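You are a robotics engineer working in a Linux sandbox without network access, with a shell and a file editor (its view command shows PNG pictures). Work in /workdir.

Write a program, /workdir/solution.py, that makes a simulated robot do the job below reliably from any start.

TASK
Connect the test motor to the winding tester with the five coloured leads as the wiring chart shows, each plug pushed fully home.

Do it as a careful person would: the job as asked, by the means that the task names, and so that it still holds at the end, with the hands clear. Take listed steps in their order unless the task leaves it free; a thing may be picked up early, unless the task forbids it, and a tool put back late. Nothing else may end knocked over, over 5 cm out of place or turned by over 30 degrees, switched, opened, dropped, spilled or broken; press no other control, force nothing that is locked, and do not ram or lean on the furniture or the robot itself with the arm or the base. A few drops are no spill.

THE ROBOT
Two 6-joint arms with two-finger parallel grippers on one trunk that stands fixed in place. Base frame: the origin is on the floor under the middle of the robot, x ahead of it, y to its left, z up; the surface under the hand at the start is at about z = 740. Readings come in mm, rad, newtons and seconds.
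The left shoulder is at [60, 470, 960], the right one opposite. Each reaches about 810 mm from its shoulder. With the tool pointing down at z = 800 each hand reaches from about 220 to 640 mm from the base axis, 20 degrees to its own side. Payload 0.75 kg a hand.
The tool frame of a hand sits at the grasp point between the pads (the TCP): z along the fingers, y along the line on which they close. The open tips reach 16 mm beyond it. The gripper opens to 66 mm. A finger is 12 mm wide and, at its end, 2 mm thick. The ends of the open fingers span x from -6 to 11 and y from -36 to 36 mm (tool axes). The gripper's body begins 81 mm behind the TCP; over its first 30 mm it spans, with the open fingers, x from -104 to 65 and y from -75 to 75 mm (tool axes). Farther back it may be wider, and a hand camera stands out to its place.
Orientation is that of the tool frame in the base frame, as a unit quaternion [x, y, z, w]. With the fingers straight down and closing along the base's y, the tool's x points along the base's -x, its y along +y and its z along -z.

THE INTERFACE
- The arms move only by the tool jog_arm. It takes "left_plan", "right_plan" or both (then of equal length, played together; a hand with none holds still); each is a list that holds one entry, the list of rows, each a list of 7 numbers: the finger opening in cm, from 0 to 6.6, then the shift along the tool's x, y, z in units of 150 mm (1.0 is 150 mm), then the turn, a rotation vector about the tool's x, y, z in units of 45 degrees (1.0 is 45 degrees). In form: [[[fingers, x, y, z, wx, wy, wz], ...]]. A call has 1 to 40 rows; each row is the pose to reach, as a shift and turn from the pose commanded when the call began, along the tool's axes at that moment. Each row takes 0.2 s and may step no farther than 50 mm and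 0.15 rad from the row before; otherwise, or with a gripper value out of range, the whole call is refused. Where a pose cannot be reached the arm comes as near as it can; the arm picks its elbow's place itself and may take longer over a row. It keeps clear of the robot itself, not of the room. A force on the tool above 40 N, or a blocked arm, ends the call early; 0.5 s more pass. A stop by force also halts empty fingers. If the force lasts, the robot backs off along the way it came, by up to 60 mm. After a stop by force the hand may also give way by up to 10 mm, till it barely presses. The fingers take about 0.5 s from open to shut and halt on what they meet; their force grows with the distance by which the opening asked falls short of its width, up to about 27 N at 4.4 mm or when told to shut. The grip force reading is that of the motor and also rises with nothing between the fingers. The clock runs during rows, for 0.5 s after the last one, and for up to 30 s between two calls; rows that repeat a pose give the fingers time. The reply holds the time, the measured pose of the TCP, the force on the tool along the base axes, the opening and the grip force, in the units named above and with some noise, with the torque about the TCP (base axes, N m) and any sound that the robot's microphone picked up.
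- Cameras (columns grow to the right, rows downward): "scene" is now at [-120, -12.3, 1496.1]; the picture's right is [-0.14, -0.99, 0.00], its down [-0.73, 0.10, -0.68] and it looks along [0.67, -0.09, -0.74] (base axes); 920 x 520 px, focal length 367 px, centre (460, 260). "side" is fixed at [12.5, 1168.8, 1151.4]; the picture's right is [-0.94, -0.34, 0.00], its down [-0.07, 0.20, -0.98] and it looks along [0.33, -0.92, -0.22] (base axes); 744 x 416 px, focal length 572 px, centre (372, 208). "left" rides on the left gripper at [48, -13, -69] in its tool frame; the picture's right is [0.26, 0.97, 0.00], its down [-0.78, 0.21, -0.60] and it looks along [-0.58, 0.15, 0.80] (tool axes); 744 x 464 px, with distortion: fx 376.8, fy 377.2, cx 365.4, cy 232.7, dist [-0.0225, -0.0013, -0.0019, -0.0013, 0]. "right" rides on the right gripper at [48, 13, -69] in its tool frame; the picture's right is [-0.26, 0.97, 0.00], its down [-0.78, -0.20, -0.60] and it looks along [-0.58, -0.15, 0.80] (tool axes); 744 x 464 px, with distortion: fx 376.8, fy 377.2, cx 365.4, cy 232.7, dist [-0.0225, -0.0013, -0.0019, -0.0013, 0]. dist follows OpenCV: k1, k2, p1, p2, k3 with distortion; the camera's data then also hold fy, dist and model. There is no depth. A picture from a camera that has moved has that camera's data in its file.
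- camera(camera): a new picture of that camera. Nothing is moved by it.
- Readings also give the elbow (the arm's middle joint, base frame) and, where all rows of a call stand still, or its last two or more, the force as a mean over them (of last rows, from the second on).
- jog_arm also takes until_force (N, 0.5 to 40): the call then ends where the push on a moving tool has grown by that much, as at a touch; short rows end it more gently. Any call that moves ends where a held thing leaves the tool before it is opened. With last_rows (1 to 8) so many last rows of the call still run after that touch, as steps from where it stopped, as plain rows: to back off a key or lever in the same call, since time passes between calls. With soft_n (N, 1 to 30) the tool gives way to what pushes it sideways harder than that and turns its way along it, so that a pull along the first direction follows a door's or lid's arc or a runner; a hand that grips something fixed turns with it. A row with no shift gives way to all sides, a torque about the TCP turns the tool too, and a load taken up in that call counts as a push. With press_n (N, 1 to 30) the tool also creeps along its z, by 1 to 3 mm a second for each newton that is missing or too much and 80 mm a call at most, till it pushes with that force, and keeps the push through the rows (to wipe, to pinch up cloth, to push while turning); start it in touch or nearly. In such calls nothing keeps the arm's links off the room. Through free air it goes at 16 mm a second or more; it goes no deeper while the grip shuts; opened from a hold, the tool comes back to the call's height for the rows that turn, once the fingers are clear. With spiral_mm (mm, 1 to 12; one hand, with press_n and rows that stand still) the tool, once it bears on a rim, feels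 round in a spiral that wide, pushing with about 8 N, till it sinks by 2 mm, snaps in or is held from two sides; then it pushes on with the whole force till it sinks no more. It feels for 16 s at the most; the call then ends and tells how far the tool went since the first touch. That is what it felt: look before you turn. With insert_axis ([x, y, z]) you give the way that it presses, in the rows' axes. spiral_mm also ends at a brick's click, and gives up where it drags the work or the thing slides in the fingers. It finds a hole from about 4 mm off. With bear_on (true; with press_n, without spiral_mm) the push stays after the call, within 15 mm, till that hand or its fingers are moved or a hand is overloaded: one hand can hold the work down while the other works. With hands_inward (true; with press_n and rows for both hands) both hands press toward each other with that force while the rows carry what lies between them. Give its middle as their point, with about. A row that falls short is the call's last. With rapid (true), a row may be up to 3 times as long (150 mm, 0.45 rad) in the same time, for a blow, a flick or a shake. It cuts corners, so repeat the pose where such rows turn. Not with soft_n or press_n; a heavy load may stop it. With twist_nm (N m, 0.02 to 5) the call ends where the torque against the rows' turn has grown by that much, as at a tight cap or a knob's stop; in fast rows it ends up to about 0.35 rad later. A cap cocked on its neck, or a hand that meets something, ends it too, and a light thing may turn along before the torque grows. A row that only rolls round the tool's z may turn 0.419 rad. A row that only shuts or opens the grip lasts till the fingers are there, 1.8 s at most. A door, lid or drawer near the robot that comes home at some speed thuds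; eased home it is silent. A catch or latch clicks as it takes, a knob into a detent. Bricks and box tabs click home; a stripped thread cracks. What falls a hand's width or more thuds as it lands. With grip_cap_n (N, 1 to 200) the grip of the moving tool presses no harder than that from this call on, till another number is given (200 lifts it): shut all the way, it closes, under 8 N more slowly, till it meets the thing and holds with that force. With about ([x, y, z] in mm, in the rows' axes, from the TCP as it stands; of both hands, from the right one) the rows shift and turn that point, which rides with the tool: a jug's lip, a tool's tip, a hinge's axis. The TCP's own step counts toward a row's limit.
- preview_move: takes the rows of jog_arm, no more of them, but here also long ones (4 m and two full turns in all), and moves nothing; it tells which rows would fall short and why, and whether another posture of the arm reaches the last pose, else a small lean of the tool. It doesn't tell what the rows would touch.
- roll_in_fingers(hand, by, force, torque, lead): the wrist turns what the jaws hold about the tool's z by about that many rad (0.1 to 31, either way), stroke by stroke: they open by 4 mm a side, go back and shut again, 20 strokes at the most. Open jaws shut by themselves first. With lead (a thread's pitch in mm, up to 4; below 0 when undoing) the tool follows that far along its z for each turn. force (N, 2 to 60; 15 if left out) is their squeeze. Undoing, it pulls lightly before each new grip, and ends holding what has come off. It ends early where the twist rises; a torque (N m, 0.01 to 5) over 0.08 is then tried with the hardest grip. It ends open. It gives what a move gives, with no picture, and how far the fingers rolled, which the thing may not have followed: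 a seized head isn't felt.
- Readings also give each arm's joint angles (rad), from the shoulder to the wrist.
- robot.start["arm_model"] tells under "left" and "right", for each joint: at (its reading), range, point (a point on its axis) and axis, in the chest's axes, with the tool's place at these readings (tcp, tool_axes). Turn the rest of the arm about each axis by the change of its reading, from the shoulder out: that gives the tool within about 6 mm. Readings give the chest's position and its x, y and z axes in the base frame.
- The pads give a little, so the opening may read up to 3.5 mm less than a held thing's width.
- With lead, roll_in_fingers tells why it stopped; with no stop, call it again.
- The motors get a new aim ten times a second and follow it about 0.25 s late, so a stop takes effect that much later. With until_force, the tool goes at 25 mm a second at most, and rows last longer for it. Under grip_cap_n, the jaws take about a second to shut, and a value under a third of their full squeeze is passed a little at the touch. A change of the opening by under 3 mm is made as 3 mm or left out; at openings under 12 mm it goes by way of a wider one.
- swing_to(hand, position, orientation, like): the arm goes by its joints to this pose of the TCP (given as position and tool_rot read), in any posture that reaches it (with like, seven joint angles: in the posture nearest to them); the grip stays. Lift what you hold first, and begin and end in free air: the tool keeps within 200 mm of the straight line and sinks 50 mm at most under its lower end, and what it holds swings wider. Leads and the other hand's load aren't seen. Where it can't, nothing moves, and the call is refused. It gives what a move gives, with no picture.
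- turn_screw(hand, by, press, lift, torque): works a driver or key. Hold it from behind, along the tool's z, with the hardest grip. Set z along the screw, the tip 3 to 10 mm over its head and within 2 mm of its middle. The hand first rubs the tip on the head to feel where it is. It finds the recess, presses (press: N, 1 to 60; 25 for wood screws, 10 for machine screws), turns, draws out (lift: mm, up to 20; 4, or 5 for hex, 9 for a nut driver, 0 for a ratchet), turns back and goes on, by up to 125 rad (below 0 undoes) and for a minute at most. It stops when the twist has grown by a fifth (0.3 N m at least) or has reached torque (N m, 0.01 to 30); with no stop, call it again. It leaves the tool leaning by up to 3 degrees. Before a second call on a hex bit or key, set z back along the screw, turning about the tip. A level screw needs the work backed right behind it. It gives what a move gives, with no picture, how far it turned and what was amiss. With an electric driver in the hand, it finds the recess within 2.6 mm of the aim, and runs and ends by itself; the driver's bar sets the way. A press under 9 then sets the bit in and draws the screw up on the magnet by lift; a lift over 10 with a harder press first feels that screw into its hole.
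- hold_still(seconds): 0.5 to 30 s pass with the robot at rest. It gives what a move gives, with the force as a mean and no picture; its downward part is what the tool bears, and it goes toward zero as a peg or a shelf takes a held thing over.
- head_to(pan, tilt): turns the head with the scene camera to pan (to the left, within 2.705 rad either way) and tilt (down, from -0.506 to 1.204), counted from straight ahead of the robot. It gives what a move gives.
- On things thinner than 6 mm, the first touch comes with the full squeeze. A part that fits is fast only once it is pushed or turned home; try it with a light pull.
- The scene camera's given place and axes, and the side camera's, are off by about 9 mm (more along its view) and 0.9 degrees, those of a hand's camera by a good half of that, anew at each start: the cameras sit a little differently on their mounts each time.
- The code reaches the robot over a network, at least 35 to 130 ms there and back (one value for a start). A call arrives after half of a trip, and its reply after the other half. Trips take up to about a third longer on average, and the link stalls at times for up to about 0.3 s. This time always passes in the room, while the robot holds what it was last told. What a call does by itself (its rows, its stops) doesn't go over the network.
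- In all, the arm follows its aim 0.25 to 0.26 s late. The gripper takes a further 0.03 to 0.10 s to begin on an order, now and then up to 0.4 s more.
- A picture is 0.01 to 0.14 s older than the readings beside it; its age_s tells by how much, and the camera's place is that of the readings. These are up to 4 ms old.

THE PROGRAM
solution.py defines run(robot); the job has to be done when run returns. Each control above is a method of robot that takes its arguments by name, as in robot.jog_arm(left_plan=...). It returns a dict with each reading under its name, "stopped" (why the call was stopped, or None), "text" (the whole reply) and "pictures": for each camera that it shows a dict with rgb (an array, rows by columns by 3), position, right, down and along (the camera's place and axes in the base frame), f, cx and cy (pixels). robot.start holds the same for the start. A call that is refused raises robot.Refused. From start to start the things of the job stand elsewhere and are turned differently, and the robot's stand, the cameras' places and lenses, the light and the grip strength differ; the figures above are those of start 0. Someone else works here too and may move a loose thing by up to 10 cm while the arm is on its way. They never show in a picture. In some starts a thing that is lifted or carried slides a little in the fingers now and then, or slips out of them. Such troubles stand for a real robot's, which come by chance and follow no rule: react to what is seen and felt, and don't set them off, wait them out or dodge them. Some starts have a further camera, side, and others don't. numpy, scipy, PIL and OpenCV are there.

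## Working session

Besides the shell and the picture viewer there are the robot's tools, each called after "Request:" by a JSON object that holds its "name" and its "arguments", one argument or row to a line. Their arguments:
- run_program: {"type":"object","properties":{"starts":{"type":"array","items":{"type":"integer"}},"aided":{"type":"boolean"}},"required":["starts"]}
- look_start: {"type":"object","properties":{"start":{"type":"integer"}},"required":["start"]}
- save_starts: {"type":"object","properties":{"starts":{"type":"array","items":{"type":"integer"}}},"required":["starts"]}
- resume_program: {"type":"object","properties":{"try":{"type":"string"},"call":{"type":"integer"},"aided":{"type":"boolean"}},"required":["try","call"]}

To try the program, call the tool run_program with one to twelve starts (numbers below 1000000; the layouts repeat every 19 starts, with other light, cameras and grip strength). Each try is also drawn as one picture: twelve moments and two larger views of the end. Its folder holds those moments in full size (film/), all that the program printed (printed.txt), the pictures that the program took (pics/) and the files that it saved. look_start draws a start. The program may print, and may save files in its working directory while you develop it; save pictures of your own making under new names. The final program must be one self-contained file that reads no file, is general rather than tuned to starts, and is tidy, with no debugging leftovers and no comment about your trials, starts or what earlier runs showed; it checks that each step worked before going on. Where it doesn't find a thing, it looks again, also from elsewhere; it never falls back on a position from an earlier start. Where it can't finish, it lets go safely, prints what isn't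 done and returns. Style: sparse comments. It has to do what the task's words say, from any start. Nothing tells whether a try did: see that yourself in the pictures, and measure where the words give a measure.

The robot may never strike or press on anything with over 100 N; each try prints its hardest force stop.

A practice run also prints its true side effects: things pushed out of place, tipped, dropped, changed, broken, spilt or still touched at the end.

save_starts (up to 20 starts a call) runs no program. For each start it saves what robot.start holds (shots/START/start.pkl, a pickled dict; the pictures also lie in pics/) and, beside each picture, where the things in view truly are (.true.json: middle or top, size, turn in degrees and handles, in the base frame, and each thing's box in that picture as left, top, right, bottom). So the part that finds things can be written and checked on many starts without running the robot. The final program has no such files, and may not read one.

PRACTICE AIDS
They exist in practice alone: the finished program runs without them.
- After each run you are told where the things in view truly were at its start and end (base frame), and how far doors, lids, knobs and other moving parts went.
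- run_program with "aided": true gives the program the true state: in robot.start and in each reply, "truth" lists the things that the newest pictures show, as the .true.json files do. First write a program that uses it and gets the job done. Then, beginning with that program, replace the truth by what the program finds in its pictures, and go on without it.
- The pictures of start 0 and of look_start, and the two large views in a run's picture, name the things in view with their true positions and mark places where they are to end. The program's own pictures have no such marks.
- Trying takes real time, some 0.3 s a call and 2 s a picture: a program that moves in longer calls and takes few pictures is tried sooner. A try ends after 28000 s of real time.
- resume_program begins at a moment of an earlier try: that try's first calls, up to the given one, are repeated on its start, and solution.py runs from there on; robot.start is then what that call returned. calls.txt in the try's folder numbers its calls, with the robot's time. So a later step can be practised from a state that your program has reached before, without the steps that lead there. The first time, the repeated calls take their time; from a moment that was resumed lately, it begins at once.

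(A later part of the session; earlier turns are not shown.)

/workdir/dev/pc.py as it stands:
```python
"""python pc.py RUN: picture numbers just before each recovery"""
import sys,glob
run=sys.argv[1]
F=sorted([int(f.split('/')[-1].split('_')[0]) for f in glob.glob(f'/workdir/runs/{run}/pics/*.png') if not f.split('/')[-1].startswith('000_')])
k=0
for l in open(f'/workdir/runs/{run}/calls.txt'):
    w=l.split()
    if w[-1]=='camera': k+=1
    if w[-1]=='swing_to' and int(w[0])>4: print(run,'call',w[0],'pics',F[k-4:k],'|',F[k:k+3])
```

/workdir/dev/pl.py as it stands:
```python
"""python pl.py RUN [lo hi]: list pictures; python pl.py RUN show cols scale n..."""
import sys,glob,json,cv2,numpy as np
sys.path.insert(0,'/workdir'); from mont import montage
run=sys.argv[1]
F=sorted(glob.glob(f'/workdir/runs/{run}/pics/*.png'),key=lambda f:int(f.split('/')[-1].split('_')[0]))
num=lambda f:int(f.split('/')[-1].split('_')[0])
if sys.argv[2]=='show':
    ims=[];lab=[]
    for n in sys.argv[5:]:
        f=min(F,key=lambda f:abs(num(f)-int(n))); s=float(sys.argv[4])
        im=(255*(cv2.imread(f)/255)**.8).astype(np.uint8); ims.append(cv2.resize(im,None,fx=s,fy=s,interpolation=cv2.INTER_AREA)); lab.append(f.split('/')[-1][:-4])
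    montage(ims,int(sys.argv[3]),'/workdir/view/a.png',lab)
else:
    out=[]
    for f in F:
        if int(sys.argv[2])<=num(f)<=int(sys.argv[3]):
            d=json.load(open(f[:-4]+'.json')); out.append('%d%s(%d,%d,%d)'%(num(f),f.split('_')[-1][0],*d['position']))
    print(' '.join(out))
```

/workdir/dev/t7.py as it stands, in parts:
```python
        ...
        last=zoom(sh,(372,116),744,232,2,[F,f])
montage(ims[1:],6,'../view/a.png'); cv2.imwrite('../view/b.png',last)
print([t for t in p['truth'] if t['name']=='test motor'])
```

View /workdir/view/a.png

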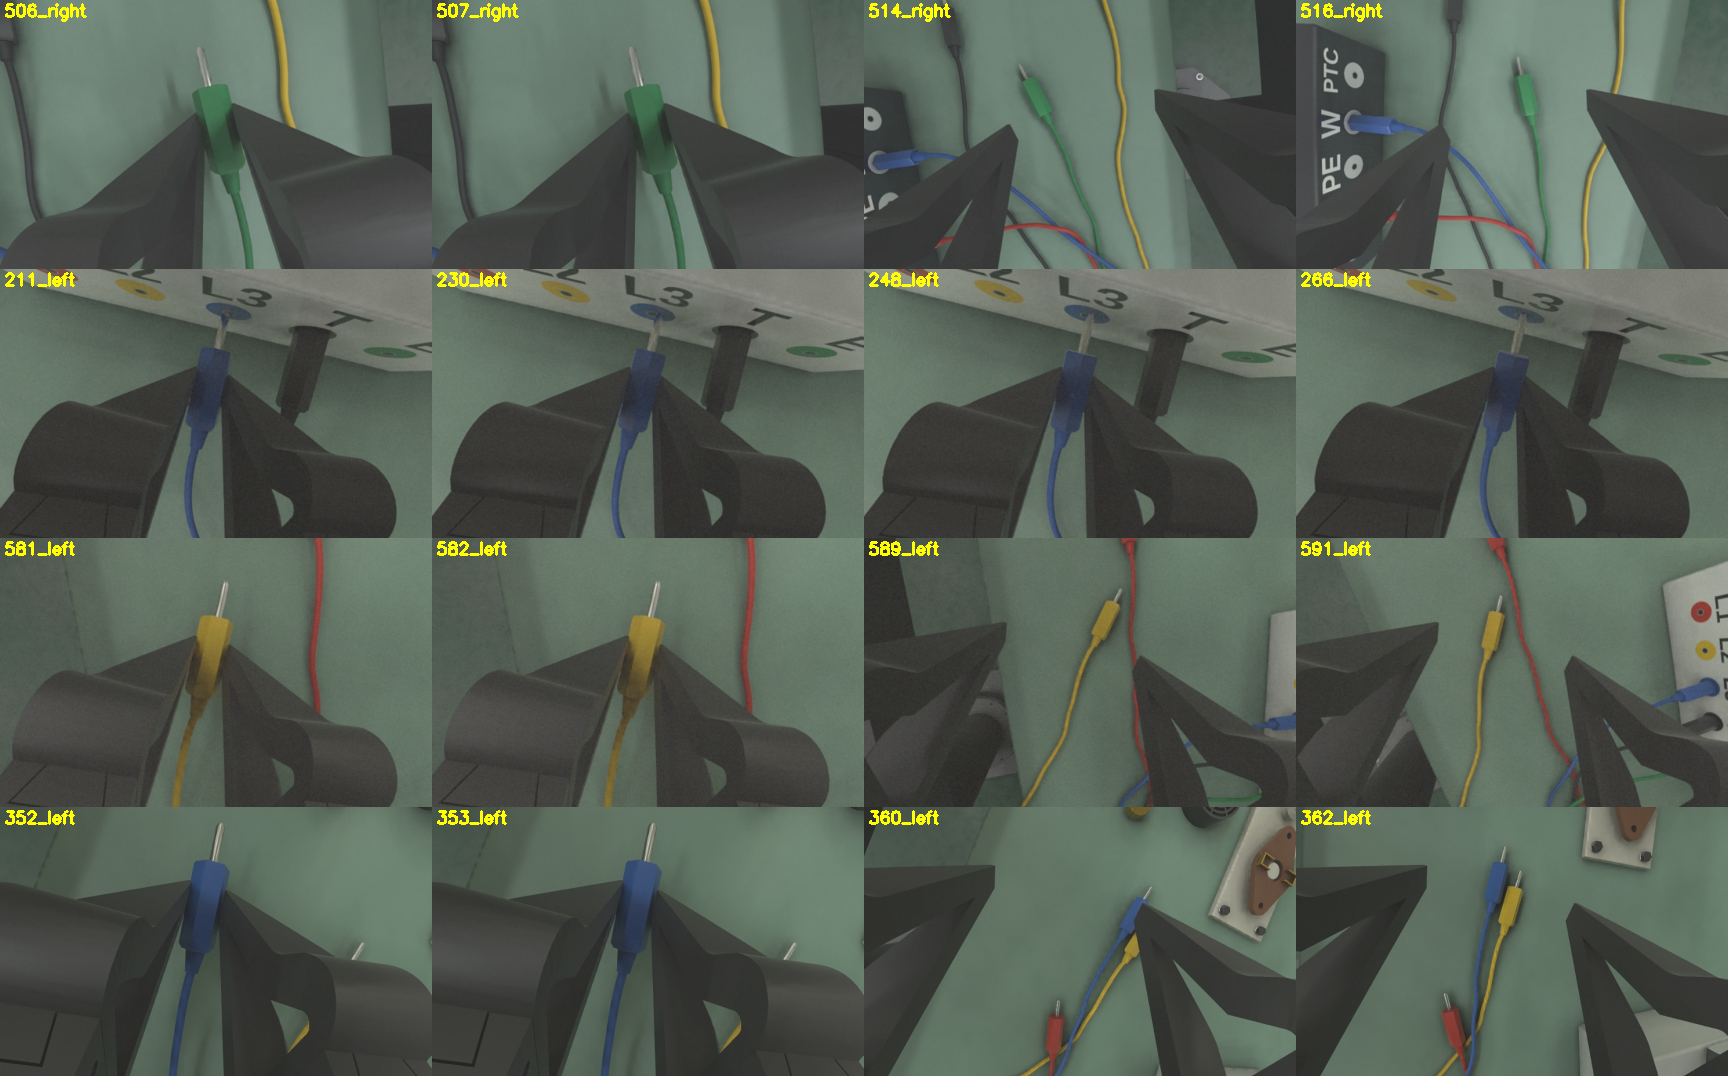

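Request:
{"name": "run_program", "arguments": {
  "starts": [184,185,186,188,189,196,206,190,191,199,201,202]
}}

```text
start 184: the program ran to its end; ended at 724 s after 692 calls; force stops 0; side effects: none; picture: runs/045_start184/film.png
truly, at the start (base frame, mm): red test lead middle [381.0, 83.0, 744.0]; red plug middle [373.0, 403.0, 747.0], turned 0.0 degrees; red plug middle [391.0, -237.0, 747.0], turned 2.0 degrees; yellow test lead middle [269.0, 78.0, 743.0]; yellow plug middle [272.0, 399.0, 747.0], turned -1.0 degrees; yellow plug middle [266.0, -242.0, 747.0], turned -1.0 degrees; blue test lead middle [369.0, 202.0, 743.0]; blue plug middle [421.0, 518.0, 747.0], turned -11.0 degrees; blue plug middle [311.0, -112.0, 747.0], turned -11.0 degrees; black test lead middle [485.0, 112.0, 743.0]; black plug middle [477.0, 433.0, 747.0], turned 1.0 degrees; black plug middle [493.0, -208.0, 747.0], turned 1.0 degrees; green test lead middle [347.0, 167.0, 743.0]; green plug middle [326.0, 483.0, 747.0], turned 5.0 degrees; green plug middle [364.0, -149.0, 747.0], turned 0.0 degrees; winding tester middle [642.0, 235.0, 802.0], turned -85.0 degrees
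truly, at the end (base frame, mm): red test lead middle [389.0, 118.0, 758.0]; red plug middle [535.0, 306.0, 782.0], turned -87.0 degrees; red plug middle [534.0, -13.0, 782.0], turned 85.0 degrees; yellow test lead middle [375.0, 124.0, 760.0]; yellow plug middle [539.0, 266.0, 782.0], turned -89.0 degrees; yellow plug middle [538.0, 27.0, 782.0], turned 85.0 degrees; blue test lead middle [388.0, 96.0, 759.0]; blue plug middle [543.0, 226.0, 782.0], turned -85.0 degrees; blue plug middle [527.0, -92.0, 782.0], turned 84.0 degrees; black test lead middle [389.0, 62.0, 759.0]; black plug middle [546.0, 186.0, 782.0], turned -85.0 degrees; black plug middle [524.0, -132.0, 782.0], turned 86.0 degrees; green test lead middle [388.0, 98.0, 759.0]; green plug middle [550.0, 146.0, 782.0], turned -85.0 degrees; green plug middle [531.0, -53.0, 782.0], turned 85.0 degrees; varnish pot middle [390.0, -575.0, 767.0], turned -90.0 degrees
All ten plugs are home.

start 185: the program ran to its end; ended at 798 s after 754 calls; force stops 0; side effects: none; picture: runs/045_start185/film.png
truly, at the start (base frame, mm): red test lead middle [399.0, 58.0, 743.0]; red plug middle [348.0, 374.0, 747.0], turned 9.0 degrees; red plug middle [454.0, -257.0, 747.0], turned 3.0 degrees; yellow test lead middle [288.0, 29.0, 743.0]; yellow plug middle [282.0, 344.0, 747.0], turned 0.0 degrees; yellow plug middle [312.0, -286.0, 747.0], turned 6.0 degrees; blue test lead middle [432.0, -99.0, 744.0]; blue plug middle [427.0, 218.0, 747.0], turned 1.0 degrees; blue plug middle [436.0, -416.0, 747.0], turned 1.0 degrees; black test lead middle [494.0, -75.0, 743.0]; black plug middle [517.0, 244.0, 747.0], turned -4.0 degrees; black plug middle [472.0, -395.0, 747.0], turned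 -4.0 degrees; green test lead middle [296.0, -38.0, 745.0]; green plug middle [335.0, 277.0, 747.0], turned -3.0 degrees; green plug middle [266.0, -355.0, 747.0], turned -4.0 degrees; winding tester middle [637.0, 56.0, 802.0], turned -99.0 degrees
truly, at the end (base frame, mm): red test lead middle [394.0, 1.0, 756.0]; red plug middle [551.0, 150.0, 782.0], turned -99.0 degrees; red plug middle [528.0, -195.0, 782.0], turned 81.0 degrees; yellow test lead middle [381.0, -7.0, 757.0]; yellow plug middle [545.0, 111.0, 782.0], turned -99.0 degrees; yellow plug middle [534.0, -155.0, 782.0], turned 81.0 degrees; blue test lead middle [386.0, -100.0, 755.0]; blue plug middle [539.0, 71.0, 782.0], turned -99.0 degrees; blue plug middle [516.0, -274.0, 782.0], turned 81.0 degrees; black test lead middle [394.0, -94.0, 755.0]; black plug middle [533.0, 32.0, 782.0], turned -99.0 degrees; black plug middle [509.0, -313.0, 782.0], turned 81.0 degrees; green test lead middle [365.0, -87.0, 758.0]; green plug middle [527.0, -8.0, 782.0], turned -99.0 degrees; green plug middle [522.0, -234.0, 782.0], turned 81.0 degrees; thumb nut middle [355.0, 450.0, 747.0], turned -90.0 degrees
E: the green plug sits badly in the fingers
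U: the arm was stopped
All ten plugs are home.

start 186: the program ran to its end; ended at 690 s after 653 calls; force stops 0; side effects: none; picture: runs/045_start186/film.png
truly, at the start (base frame, mm): red test lead middle [377.0, 11.0, 743.0]; red plug middle [372.0, 331.0, 747.0], turned 1.0 degrees; red plug middle [382.0, -309.0, 747.0], turned 1.0 degrees; yellow test lead middle [274.0, 71.0, 743.0]; yellow plug middle [257.0, 390.0, 747.0], turned 3.0 degrees; yellow plug middle [291.0, -250.0, 747.0], turned 3.0 degrees; blue test lead middle [388.0, 102.0, 744.0]; blue plug middle [421.0, 418.0, 747.0], turned -5.0 degrees; blue plug middle [364.0, -213.0, 747.0], turned 8.0 degrees; black test lead middle [505.0, 48.0, 743.0]; black plug middle [523.0, 368.0, 747.0], turned -3.0 degrees; black plug middle [486.0, -272.0, 747.0], turned -3.0 degrees; green test lead middle [310.0, -34.0, 743.0]; green plug middle [312.0, 286.0, 747.0], turned 0.0 degrees; green plug middle [307.0, -355.0, 747.0], turned 0.0 degrees; test motor middle [608.0, -149.0, 810.0], turned -87.0 degrees
truly, at the end (base frame, mm): red test lead middle [378.0, 49.0, 758.0]; red plug middle [539.0, 239.0, 782.0], turned -88.0 degrees; red plug middle [501.0, -115.0, 782.0], turned 93.0 degrees; yellow test lead middle [363.0, 55.0, 757.0]; yellow plug middle [541.0, 199.0, 782.0], turned -88.0 degrees; yellow plug middle [499.0, -75.0, 782.0], turned 93.0 degrees; blue test lead middle [377.0, -11.0, 758.0]; blue plug middle [542.0, 159.0, 782.0], turned -88.0 degrees; blue plug middle [505.0, -194.0, 782.0], turned 94.0 degrees; black test lead middle [383.0, -38.0, 756.0]; black plug middle [543.0, 119.0, 782.0], turned -88.0 degrees; black plug middle [507.0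, -234.0, 782.0], turned 93.0 degrees; green test lead middle [363.0, -22.0, 757.0]; green plug middle [544.0, 79.0, 782.0], turned -88.0 degrees; green plug middle [503.0, -154.0, 782.0], turned 93.0 degrees; thumb nut middle [355.0, 500.0, 747.0], turned -90.0 degrees
All ten plugs are home.

start 188: the program ran to its end; ended at 1047 s after 989 calls; force stops 0; side effects: none; picture: runs/045_start188/film.png
truly, at the start (base frame, mm): red test lead middle [327.0, 69.0, 743.0]; red plug middle [294.0, 386.0, 747.0], turned 6.0 degrees; red plug middle [366.0, -247.0, 747.0], turned 8.0 degrees; yellow test lead middle [268.0, -22.0, 743.0]; yellow plug middle [277.0, 299.0, 747.0], turned -2.0 degrees; yellow plug middle [260.0, -342.0, 747.0], turned -2.0 degrees; blue test lead middle [432.0, 51.0, 743.0]; blue plug middle [447.0, 369.0, 747.0], turned -16.0 degrees; blue plug middle [439.0, -270.0, 747.0], turned -1.0 degrees; black test lead middle [478.0, -67.0, 743.0]; black plug middle [458.0, 241.0, 747.0], turned 19.0 degrees; black plug middle [460.0, -381.0, 747.0], turned 1.0 degrees; green test lead middle [323.0, 15.0, 744.0]; green plug middle [353.0, 332.0, 747.0], turned 1.0 degrees; green plug middle [310.0, -304.0, 747.0], turned -5.0 degrees; winding tester middle [610.0, 159.0, 802.0], turned -84.0 degrees
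truly, at the end (base frame, mm): red test lead middle [352.0, 37.0, 756.0]; red plug middle [502.0, 228.0, 782.0], turned -84.0 degrees; red plug middle [494.0, -134.0, 782.0], turned 91.0 degrees; yellow test lead middle [344.0, 19.0, 759.0]; yellow plug middle [506.0, 188.0, 782.0], turned -84.0 degrees; yellow plug middle [494.0, -94.0, 782.0], turned 91.0 degrees; blue test lead middle [361.0, -30.0, 757.0]; blue plug middle [511.0, 149.0, 782.0], turned -84.0 degrees; blue plug middle [496.0, -214.0, 782.0], turned 91.0 degrees; black test lead middle [371.0, -90.0, 756.0]; black plug middle [515.0, 109.0, 782.0], turned -84.0 degrees; black plug middle [496.0, -254.0, 782.0], turned 91.0 degrees; green test lead middle [356.0, -15.0, 759.0]; green plug middle [519.0, 69.0, 782.0], turned -84.0 degrees; green plug middle [495.0, -174.0, 782.0], turned 91.0 degrees; thumb nut middle [355.0, 500.0, 747.0], turned -90.0 degrees
L3: the blue plug sits badly in the fingers
W: the arm was stopped
All ten plugs are home.

start 189: the program ran to its end; ended at 805 s after 778 calls; force stops 0; side effects: none; picture: runs/045_start189/film.png
truly, at the start (base frame, mm): red test lead middle [377.0, -20.0, 743.0]; red plug middle [370.0, 300.0, 747.0], turned 1.0 degrees; red plug middle [385.0, -341.0, 747.0], turned 2.0 degrees; yellow test lead middle [274.0, 90.0, 743.0]; yellow plug middle [291.0, 410.0, 747.0], turned -3.0 degrees; yellow plug middle [256.0, -230.0, 747.0], turned -3.0 degrees; blue test lead middle [480.0, 112.0, 743.0]; blue plug middle [521.0, 430.0, 747.0], turned -7.0 degrees; blue plug middle [408.0, -199.0, 747.0], turned -24.0 degrees; black test lead middle [446.0, 0.0, 743.0]; black plug middle [455.0, 320.0,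 747.0], turned -2.0 degrees; black plug middle [437.0, -320.0, 747.0], turned -4.0 degrees; green test lead middle [347.0, 164.0, 743.0]; green plug middle [367.0, 484.0, 747.0], turned -4.0 degrees; green plug middle [327.0, -156.0, 747.0], turned -4.0 degrees; test motor middle [605.0, -105.0, 810.0], turned -96.0 degrees
truly, at the end (base frame, mm): red test lead middle [361.0, 95.0, 756.0]; red plug middle [511.0, 264.0, 782.0], turned -96.0 degrees; red plug middle [505.0, -55.0, 782.0], turned 84.0 degrees; yellow test lead middle [346.0, 96.0, 758.0]; yellow plug middle [508.0, 224.0, 782.0], turned -95.0 degrees; yellow plug middle [509.0, -15.0, 782.0], turned 84.0 degrees; blue test lead middle [364.0, 47.0, 759.0]; blue plug middle [504.0, 184.0, 782.0], turned -95.0 degrees; blue plug middle [497.0, -135.0, 782.0], turned -96.0 degrees; black test lead middle [368.0, 31.0, 758.0]; black plug middle [501.0, 145.0, 782.0], turned -95.0 degrees; black plug middle [493.0, -175.0, 782.0], turned 84.0 degrees; green test lead middle [350.0, 65.0, 760.0]; green plug middle [497.0, 105.0, 782.0], turned -95.0 degrees; green plug middle [501.0, -95.0, 782.0], turned 85.0 degrees; thumb nut middle [355.0, 550.0, 747.0], turned -90.0 degrees
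W: the blue plug is not held well enough
All ten plugs are home.

start 196: the program ran to its end; ended at 872 s after 763 calls; force stops 0; side effects: none; picture: runs/045_start196/film.png
truly, at the start (base frame, mm): red test lead middle [393.0, 68.0, 743.0]; red plug middle [411.0, 388.0, 747.0], turned -5.0 degrees; red plug middle [379.0, -251.0, 747.0], turned -3.0 degrees; yellow test lead middle [287.0, -50.0, 743.0]; yellow plug middle [225.0, 260.0, 747.0], turned 24.0 degrees; yellow plug middle [292.0, -370.0, 747.0], turned -3.0 degrees; blue test lead middle [419.0, -40.0, 743.0]; blue plug middle [481.0, 272.0, 748.0], turned -21.0 degrees; blue plug middle [416.0, -359.0, 747.0], turned 1.0 degrees; black test lead middle [478.0, -38.0, 743.0]; black plug middle [458.0, 282.0, 747.0], turned 4.0 degrees; black plug middle [497.0, -358.0, 747.0], turned 3.0 degrees; green test lead middle [320.0, 42.0, 743.0]; green plug middle [306.0, 359.0, 747.0], turned 2.0 degrees; green plug middle [332.0, -277.0, 747.0], turned 3.0 degrees; test motor middle [642.0, -159.0, 810.0], turned -84.0 degrees
truly, at the end (base frame, mm): red test lead middle [388.0, 43.0, 756.0]; red plug middle [531.0, 219.0, 782.0], turned -95.0 degrees; red plug middle [534.0, -130.0, 782.0], turned 96.0 degrees; yellow test lead middle [372.0, 39.0, 756.0]; yellow plug middle [527.0, 179.0, 782.0], turned -95.0 degrees; yellow plug middle [530.0, -90.0, 782.0], turned 96.0 degrees; blue test lead middle [398.0, -58.0, 755.0]; blue plug middle [524.0, 139.0, 782.0], turned -95.0 degrees; blue plug middle [542.0, -210.0, 782.0], turned 96.0 degrees; black test lead middle [397.0, -78.0, 754.0]; black plug middle [520.0, 99.0, 782.0], turned -95.0 degrees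; black plug middle [546.0, -249.0, 782.0], turned 96.0 degrees; green test lead middle [367.0, -42.0, 757.0]; green plug middle [517.0, 60.0, 782.0], turned -95.0 degrees; green plug middle [538.0, -170.0, 782.0], turned 95.0 degrees; thumb nut middle [355.0, 500.0, 747.0], turned -90.0 degrees
L3: the blue plug is not in the fingers
L1: the arm was stopped
PTC: the black plug is not held well enough
All ten plugs are home.

start 206: the program ran to its end; ended at 842 s after 751 calls; force stops 0; side effects: none; picture: runs/045_start206/film.png
truly, at the start (base frame, mm): red test lead middle [459.0, -30.0, 743.0]; red plug middle [471.0, 291.0, 747.0], turned -1.0 degrees; red plug middle [456.0, -351.0, 747.0], turned 2.0 degrees; yellow test lead middle [279.0, -81.0, 743.0]; yellow plug middle [278.0, 240.0, 747.0], turned 0.0 degrees; yellow plug middle [279.0, -401.0, 747.0], turned 0.0 degrees; blue test lead middle [484.0, -113.0, 743.0]; blue plug middle [446.0, 206.0, 747.0], turned 6.0 degrees; blue plug middle [525.0, -430.0, 747.0], turned 7.0 degrees; black test lead middle [491.0, -123.0, 745.0]; black plug middle [490.0, 181.0, 747.0], turned 22.0 degrees; black plug middle [480.0, -431.0, 747.0], turned 13.0 degrees; green test lead middle [340.0, -105.0, 743.0]; green plug middle [321.0, 215.0, 747.0], turned 4.0 degrees; green plug middle [360.0, -425.0, 747.0], turned 4.0 degrees; test motor middle [634.0, -255.0, 810.0], turned -90.0 degrees
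truly, at the end (base frame, mm): red test lead middle [402.0, -42.0, 760.0]; red plug middle [514.0, 80.0, 782.0], turned -84.0 degrees; red plug middle [529.0, -214.0, 782.0], turned 93.0 degrees; yellow test lead middle [363.0, -97.0, 758.0]; yellow plug middle [518.0, 40.0, 782.0], turned -84.0 degrees; yellow plug middle [529.0, -174.0, 782.0], turned 90.0 degrees; blue test lead middle [416.0, -131.0, 760.0]; blue plug middle [522.0, 1.0, 782.0], turned -85.0 degrees; blue plug middle [529.0, -294.0, 782.0], turned 90.0 degrees; black test lead middle [417.0, -125.0, 759.0]; black plug middle [526.0, -39.0, 782.0], turned -85.0 degrees; black plug middle [529.0, -334.0, 782.0], turned 90.0 degrees; green test lead middle [374.0, -127.0, 758.0]; green plug middle [529.0, -79.0, 782.0], turned -85.0 degrees; green plug middle [529.0, -254.0, 782.0], turned 89.0 degrees; thumb nut middle [355.0, 400.0, 747.0], turned -90.0 degrees
T: the black plug is not held well enough
All ten plugs are home.

start 190: the program ran to its end; ended at 657 s after 632 calls; force stops 0; side effects: none; picture: runs/045_start190/film.png
truly, at the start (base frame, mm): red test lead middle [371.0, -21.0, 743.0]; red plug middle [370.0, 300.0, 747.0], turned 0.0 degrees; red plug middle [373.0, -341.0, 747.0], turned 0.0 degrees; yellow test lead middle [284.0, -42.0, 743.0]; yellow plug middle [303.0, 278.0, 747.0], turned -4.0 degrees; yellow plug middle [264.0, -362.0, 747.0], turned -4.0 degrees; blue test lead middle [429.0, -3.0, 743.0]; blue plug middle [443.0, 317.0, 747.0], turned -2.0 degrees; blue plug middle [416.0, -324.0, 747.0], turned -2.0 degrees; black test lead middle [489.0, -63.0, 743.0]; black plug middle [478.0, 257.0, 747.0], turned 2.0 degrees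; black plug middle [500.0, -384.0, 747.0], turned 2.0 degrees; green test lead middle [329.0, 46.0, 743.0]; green plug middle [329.0, 367.0, 747.0], turned 0.0 degrees; green plug middle [328.0, -274.0, 747.0], turned 0.0 degrees; winding tester middle [626.0, 151.0, 802.0], turned -84.0 degrees
truly, at the end (base frame, mm): red test lead middle [389.0, 13.0, 755.0]; red plug middle [519.0, 219.0, 782.0], turned -84.0 degrees; red plug middle [536.0, -138.0, 782.0], turned 85.0 degrees; yellow test lead middle [374.0, 13.0, 758.0]; yellow plug middle [523.0, 180.0, 782.0], turned -84.0 degrees; yellow plug middle [539.0, -99.0, 782.0], turned 85.0 degrees; blue test lead middle [382.0, -23.0, 757.0]; blue plug middle [527.0, 140.0, 782.0], turned -84.0 degrees; blue plug middle [528.0, -218.0, 782.0], turned 85.0 degrees; black test lead middle [387.0, -51.0, 757.0]; black plug middle [532.0, 100.0, 782.0], turned -84.0 degrees; black plug middle [525.0, -258.0, 782.0], turned 85.0 degrees; green test lead middle [383.0, -15.0, 759.0]; green plug middle [536.0, 60.0, 782.0], turned -84.0 degrees; green plug middle [532.0, -178.0, 782.0], turned 85.0 degrees; thumb nut middle [355.0, 500.0, 747.0], turned -90.0 degrees
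All ten plugs are home.

start 191: the program ran to its end; ended at 690 s after 667 calls; force stops 0; side effects: none; picture: runs/045_start191/film.png
truly, at the start (base frame, mm): red test lead middle [336.0, 92.0, 743.0]; red plug middle [322.0, 407.0, 747.0], turned -6.0 degrees; red plug middle [365.0, -224.0, 747.0], turned 4.0 degrees; yellow test lead middle [266.0, -58.0, 743.0]; yellow plug middle [267.0, 263.0, 747.0], turned 0.0 degrees; yellow plug middle [265.0, -378.0, 747.0], turned 0.0 degrees; blue test lead middle [425.0, 2.0, 743.0]; blue plug middle [404.0, 322.0, 747.0], turned 4.0 degrees; blue plug middle [445.0, -318.0, 747.0], turned 4.0 degrees; black test lead middle [471.0, -18.0, 743.0]; black plug middle [458.0, 303.0, 747.0], turned 2.0 degrees; black plug middle [484.0, -338.0, 747.0], turned 2.0 degrees; green test lead middle [318.0, 12.0, 744.0]; green plug middle [352.0, 326.0, 747.0], turned -9.0 degrees; green plug middle [321.0, -305.0, 747.0], turned -2.0 degrees; test motor middle [628.0, -156.0, 810.0], turned -104.0 degrees
truly, at the end (base frame, mm): red test lead middle [359.0, 60.0, 757.0]; red plug middle [495.0, 218.0, 782.0], turned -85.0 degrees; red plug middle [536.0, -92.0, 782.0], turned 76.0 degrees; yellow test lead middle [360.0, 52.0, 756.0]; yellow plug middle [498.0, 178.0, 782.0], turned -85.0 degrees; yellow plug middle [545.0, -53.0, 782.0], turned 76.0 degrees; blue test lead middle [369.0, -11.0, 760.0]; blue plug middle [501.0, 139.0, 782.0], turned -86.0 degrees; blue plug middle [517.0, -170.0, 782.0], turned -104.0 degrees; black test lead middle [366.0, -68.0, 757.0]; black plug middle [504.0, 99.0, 782.0], turned -85.0 degrees; black plug middle [507.0, -209.0, 782.0],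 turned 76.0 degrees; green test lead middle [359.0, 8.0, 759.0]; green plug middle [508.0, 59.0, 782.0], turned -85.0 degrees; green plug middle [526.0, -131.0, 782.0], turned 76.0 degrees; thumb nut middle [355.0, 500.0, 747.0], turned -90.0 degrees
All ten plugs are home.

start 199: the program ran to its end; ended at 660 s after 631 calls; force stops 0; side effects: none; picture: runs/045_start199/film.png
truly, at the start (base frame, mm): red test lead middle [380.0, 67.0, 743.0]; red plug middle [377.0, 387.0, 747.0], turned 0.0 degrees; red plug middle [401.0, -253.0, 749.0], turned 9.0 degrees; yellow test lead middle [279.0, -29.0, 743.0]; yellow plug middle [297.0, 291.0, 747.0], turned -3.0 degrees; yellow plug middle [261.0, -349.0, 747.0], turned -3.0 degrees; blue test lead middle [413.0, -66.0, 743.0]; blue plug middle [411.0, 254.0, 747.0], turned 0.0 degrees; blue plug middle [415.0, -387.0, 747.0], turned 0.0 degrees; black test lead middle [481.0, -48.0, 743.0]; black plug middle [473.0, 272.0, 747.0], turned 1.0 degrees; black plug middle [489.0, -369.0, 747.0], turned 1.0 degrees; green test lead middle [362.0, -62.0, 743.0]; green plug middle [355.0, 258.0, 747.0], turned 1.0 degrees; green plug middle [370.0, -383.0, 747.0], turned 2.0 degrees; winding tester middle [621.0, 149.0, 802.0], turned -96.0 degrees
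truly, at the end (base frame, mm): red test lead middle [386.0, 57.0, 755.0]; red plug middle [531.0, 240.0, 782.0], turned -96.0 degrees; red plug middle [524.0, -85.0, 782.0], turned 93.0 degrees; yellow test lead middle [364.0, 81.0, 756.0]; yellow plug middle [527.0, 200.0, 782.0], turned -96.0 degrees; yellow plug middle [522.0, -45.0, 782.0], turned 93.0 degrees; blue test lead middle [378.0, 13.0, 755.0]; blue plug middle [523.0, 160.0, 782.0], turned -96.0 degrees; blue plug middle [527.0, -165.0, 782.0], turned 93.0 degrees; black test lead middle [387.0, -55.0, 754.0]; black plug middle [518.0, 120.0, 782.0], turned -96.0 degrees; black plug middle [530.0, -205.0, 782.0], turned 93.0 degrees; green test lead middle [359.0, 3.0, 757.0]; green plug middle [514.0, 81.0, 782.0], turned -96.0 degrees; green plug middle [526.0, -125.0, 782.0], turned 93.0 degrees; thumb nut middle [355.0, 500.0, 747.0], turned -90.0 degrees
All ten plugs are home.

start 201: the program ran to its end; ended at 800 s after 723 calls; force stops 0; side effects: none; picture: runs/045_start201/film.png
truly, at the start (base frame, mm): red test lead middle [378.0, 31.0, 743.0]; red plug middle [367.0, 352.0, 747.0], turned 2.0 degrees; red plug middle [389.0, -289.0, 747.0], turned 2.0 degrees; yellow test lead middle [346.0, -89.0, 743.0]; yellow plug middle [301.0, 229.0, 747.0], turned 8.0 degrees; yellow plug middle [391.0, -406.0, 747.0], turned 8.0 degrees; blue test lead middle [440.0, -33.0, 743.0]; blue plug middle [437.0, 287.0, 747.0], turned 0.0 degrees; blue plug middle [442.0, -354.0, 747.0], turned 0.0 degrees; black test lead middle [479.0, -75.0, 743.0]; black plug middle [474.0, 245.0, 747.0], turned 1.0 degrees; black plug middle [484.0, -396.0, 747.0], turned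 1.0 degrees; green test lead middle [296.0, 7.0, 743.0]; green plug middle [264.0, 326.0, 747.0], turned 6.0 degrees; green plug middle [327.0, -312.0, 747.0], turned 6.0 degrees; test motor middle [611.0, -247.0, 810.0], turned -96.0 degrees
truly, at the end (base frame, mm): red test lead middle [366.0, -6.0, 757.0]; red plug middle [515.0, 161.0, 782.0], turned -87.0 degrees; red plug middle [512.0, -196.0, 782.0], turned 84.0 degrees; yellow test lead middle [357.0, -22.0, 757.0]; yellow plug middle [517.0, 121.0, 782.0], turned -87.0 degrees; yellow plug middle [517.0, -156.0, 782.0], turned 84.0 degrees; blue test lead middle [373.0, -82.0, 759.0]; blue plug middle [519.0, 81.0, 782.0], turned -87.0 degrees; blue plug middle [503.0, -275.0, 782.0], turned 85.0 degrees; black test lead middle [371.0, -137.0, 756.0]; black plug middle [521.0, 41.0, 782.0], turned -87.0 degrees; black plug middle [499.0, -315.0, 782.0], turned 83.0 degrees; green test lead middle [358.0, -82.0, 760.0]; green plug middle [523.0, 1.0, 782.0], turned -87.0 degrees; green plug middle [508.0, -236.0, 782.0], turned 84.0 degrees; thumb nut middle [355.0, 450.0, 747.0], turned -90.0 degrees
All ten plugs are home.

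start 202: the program ran to its end; ended at 734 s after 690 calls; force stops 0; side effects: none; picture: runs/045_start202/film.png
truly, at the start (base frame, mm): red test lead middle [398.0, -108.0, 743.0]; red plug middle [367.0, 210.0, 747.0], turned 18.0 degrees; red plug middle [399.0, -429.0, 747.0], turned 1.0 degrees; yellow test lead middle [355.0, 20.0, 743.0]; yellow plug middle [415.0, 334.0, 747.0], turned -10.0 degrees; yellow plug middle [303.0, -296.0, 747.0], turned -9.0 degrees; blue test lead middle [374.0, 34.0, 744.0]; blue plug middle [309.0, 346.0, 747.0], turned 10.0 degrees; blue plug middle [430.0, -281.0, 747.0], turned 12.0 degrees; black test lead middle [486.0, -2.0, 743.0]; black plug middle [503.0, 318.0, 747.0], turned -3.0 degrees; black plug middle [469.0, -322.0, 747.0], turned -3.0 degrees; green test lead middle [342.0, 11.0, 744.0]; green plug middle [373.0, 322.0, 747.0], turned -17.0 degrees; green plug middle [361.0, -306.0, 747.0], turned -1.0 degrees; test motor middle [620.0, -177.0, 810.0], turned -96.0 degrees
truly, at the end (base frame, mm): red test lead middle [367.0, -15.0, 754.0]; red plug middle [501.0, 163.0, 782.0], turned -80.0 degrees; red plug middle [520.0, -127.0, 782.0], turned 84.0 degrees; yellow test lead middle [353.0, 13.0, 760.0]; yellow plug middle [508.0, 123.0, 782.0], turned -81.0 degrees; yellow plug middle [524.0, -87.0, 782.0], turned 84.0 degrees; blue test lead middle [371.0, -18.0, 758.0]; blue plug middle [515.0, 84.0, 782.0], turned -80.0 degrees; blue plug middle [512.0, -207.0, 782.0], turned -96.0 degrees; black test lead middle [386.0, -67.0, 757.0]; black plug middle [522.0, 45.0, 782.0], turned -80.0 degrees; black plug middle [508.0, -246.0, 782.0], turned -96.0 degrees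; green test lead middle [368.0, -30.0, 759.0]; green plug middle [529.0, 5.0, 782.0], turned -80.0 degrees; green plug middle [515.0, -167.0, 782.0], turned 84.0 degrees; thumb nut middle [355.0, 450.0, 747.0], turned -90.0 degrees
All ten plugs are home.
```

```bash
cd /workdir; cmp solution.py runs/045_start202/solution.py && cmp solution.py runs/044_start171/solution.py && echo same; cd dev; for s in 185 188 196; do python pc.py 045_start$s; done; python - <<'E'
import subprocess,re,cv2,numpy as np
rows=[]
for s,picks in ((185,(1,)),(188,(1,)),(196,(0,1))):
    L=subprocess.run(['python','pc.py',f'045_start{s}'],capture_output=True,text=True).stdout.splitlines()
    for k in picks:
        a,b=re.findall(r'\[([^\]]*)\]',L[k]); n=a.replace(',','').split()[-2:]+b.replace(',','').split()[:2]
        subprocess.run(['python','pl.py',f'045_start{s}','show','4','0.58',*n]); rows.append(cv2.imread('../view/a.png'))
cv2.imwrite('../view/a.png',np.vstack(rows))
E
cat ../runs/04[45]_start*/printed.txt | sed 's/^[A-Z0-9]*: //; s/\(red\|yellow\|blue\|black\|green\) //' | sort | uniq -c; grep -l "held well\|sits badly" ../runs/04[45]_start*/printed.txt | wc -l; grep -l "stopped\|not in the fingers" ../runs/04[45]_start*/printed.txt | wc -l
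```

```text
same
045_start185 call 267 pics [278, 281, 284, 291] | [303, 306, 309]
045_start185 call 419 pics [444, 446, 455, 456] | [463, 466, 469]
045_start188 call 121 pics [116, 120, 122, 131] | [145, 148, 152]
045_start188 call 533 pics [552, 564, 567, 569] | [581, 585, 588]
045_start196 call 50 pics [42, 45, 48, 56] | [64, 67, 71]
045_start196 call 426 pics [453, 455, 464, 465] | [472, 475, 478]
045_start196 call 576 pics [597, 603, 611, 616] | [628, 631, 634]
     24 All ten plugs are home.
      6 the arm was stopped
      1 the plug did not go into L3
     15 the plug is not held well enough
      1 the plug is not in the fingers
      3 the plug sits badly in the fingers
12
6
```

View /workdir/view/a.png

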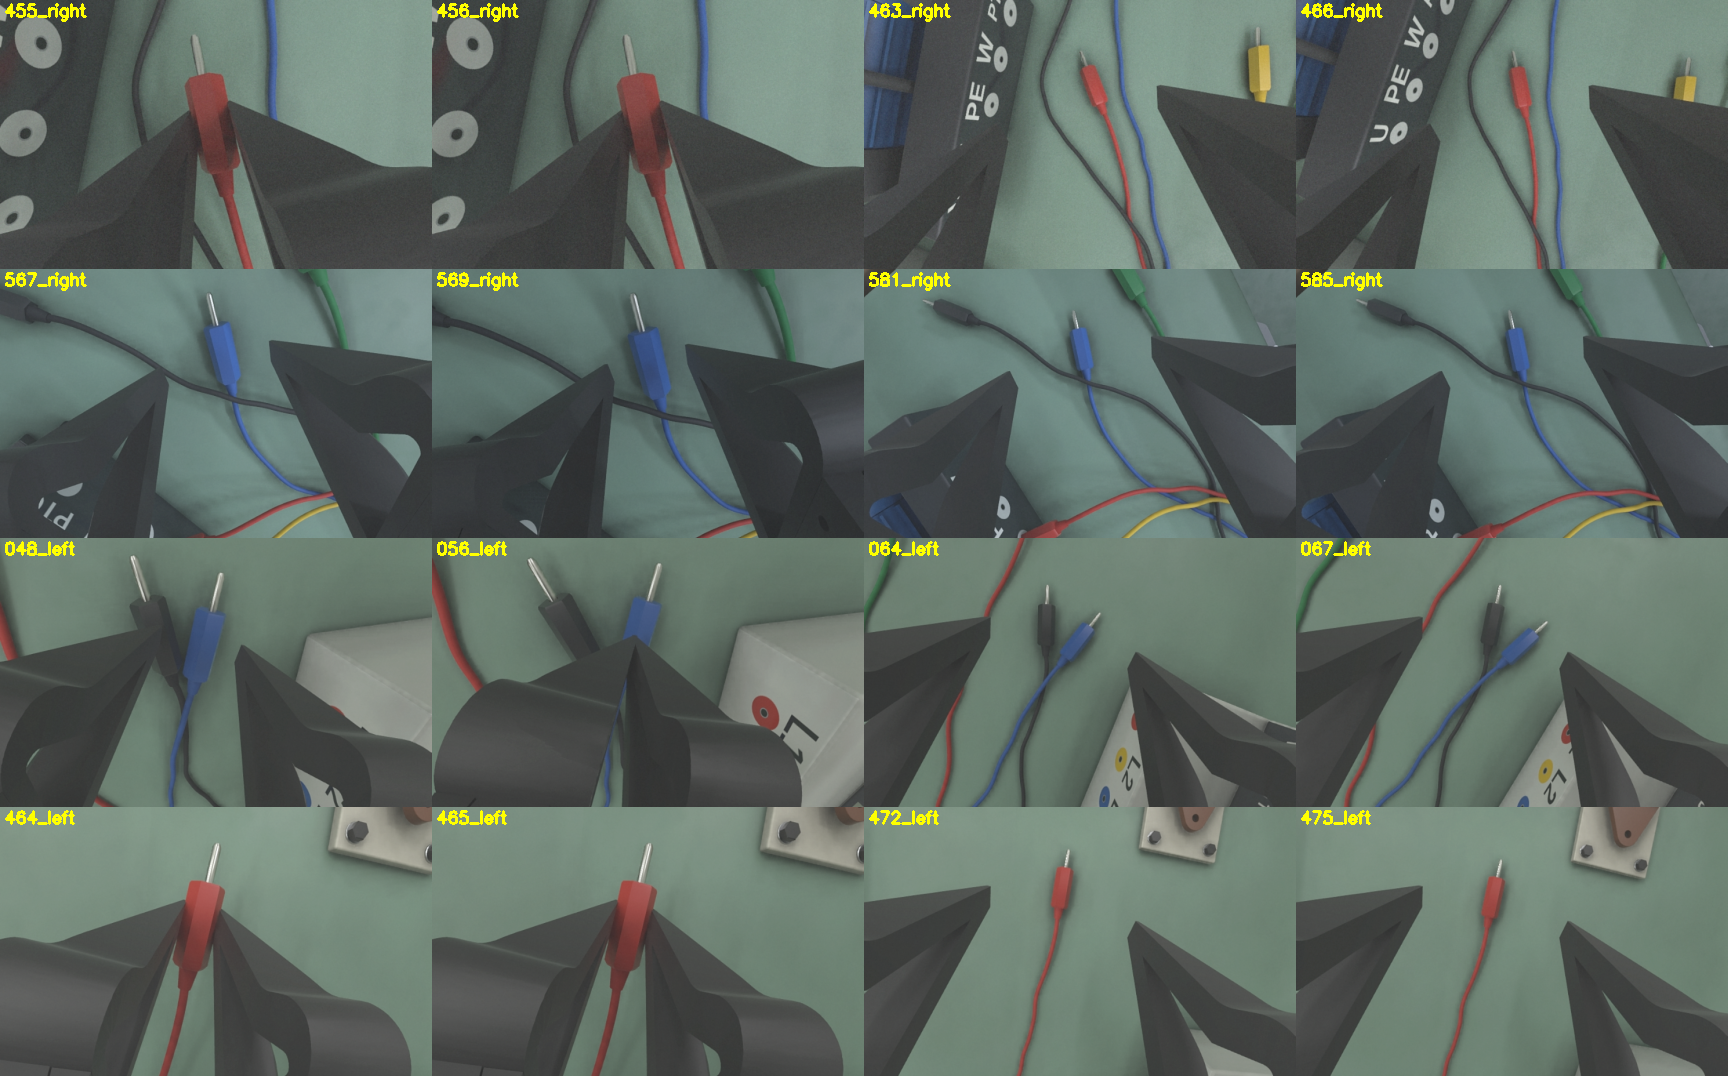

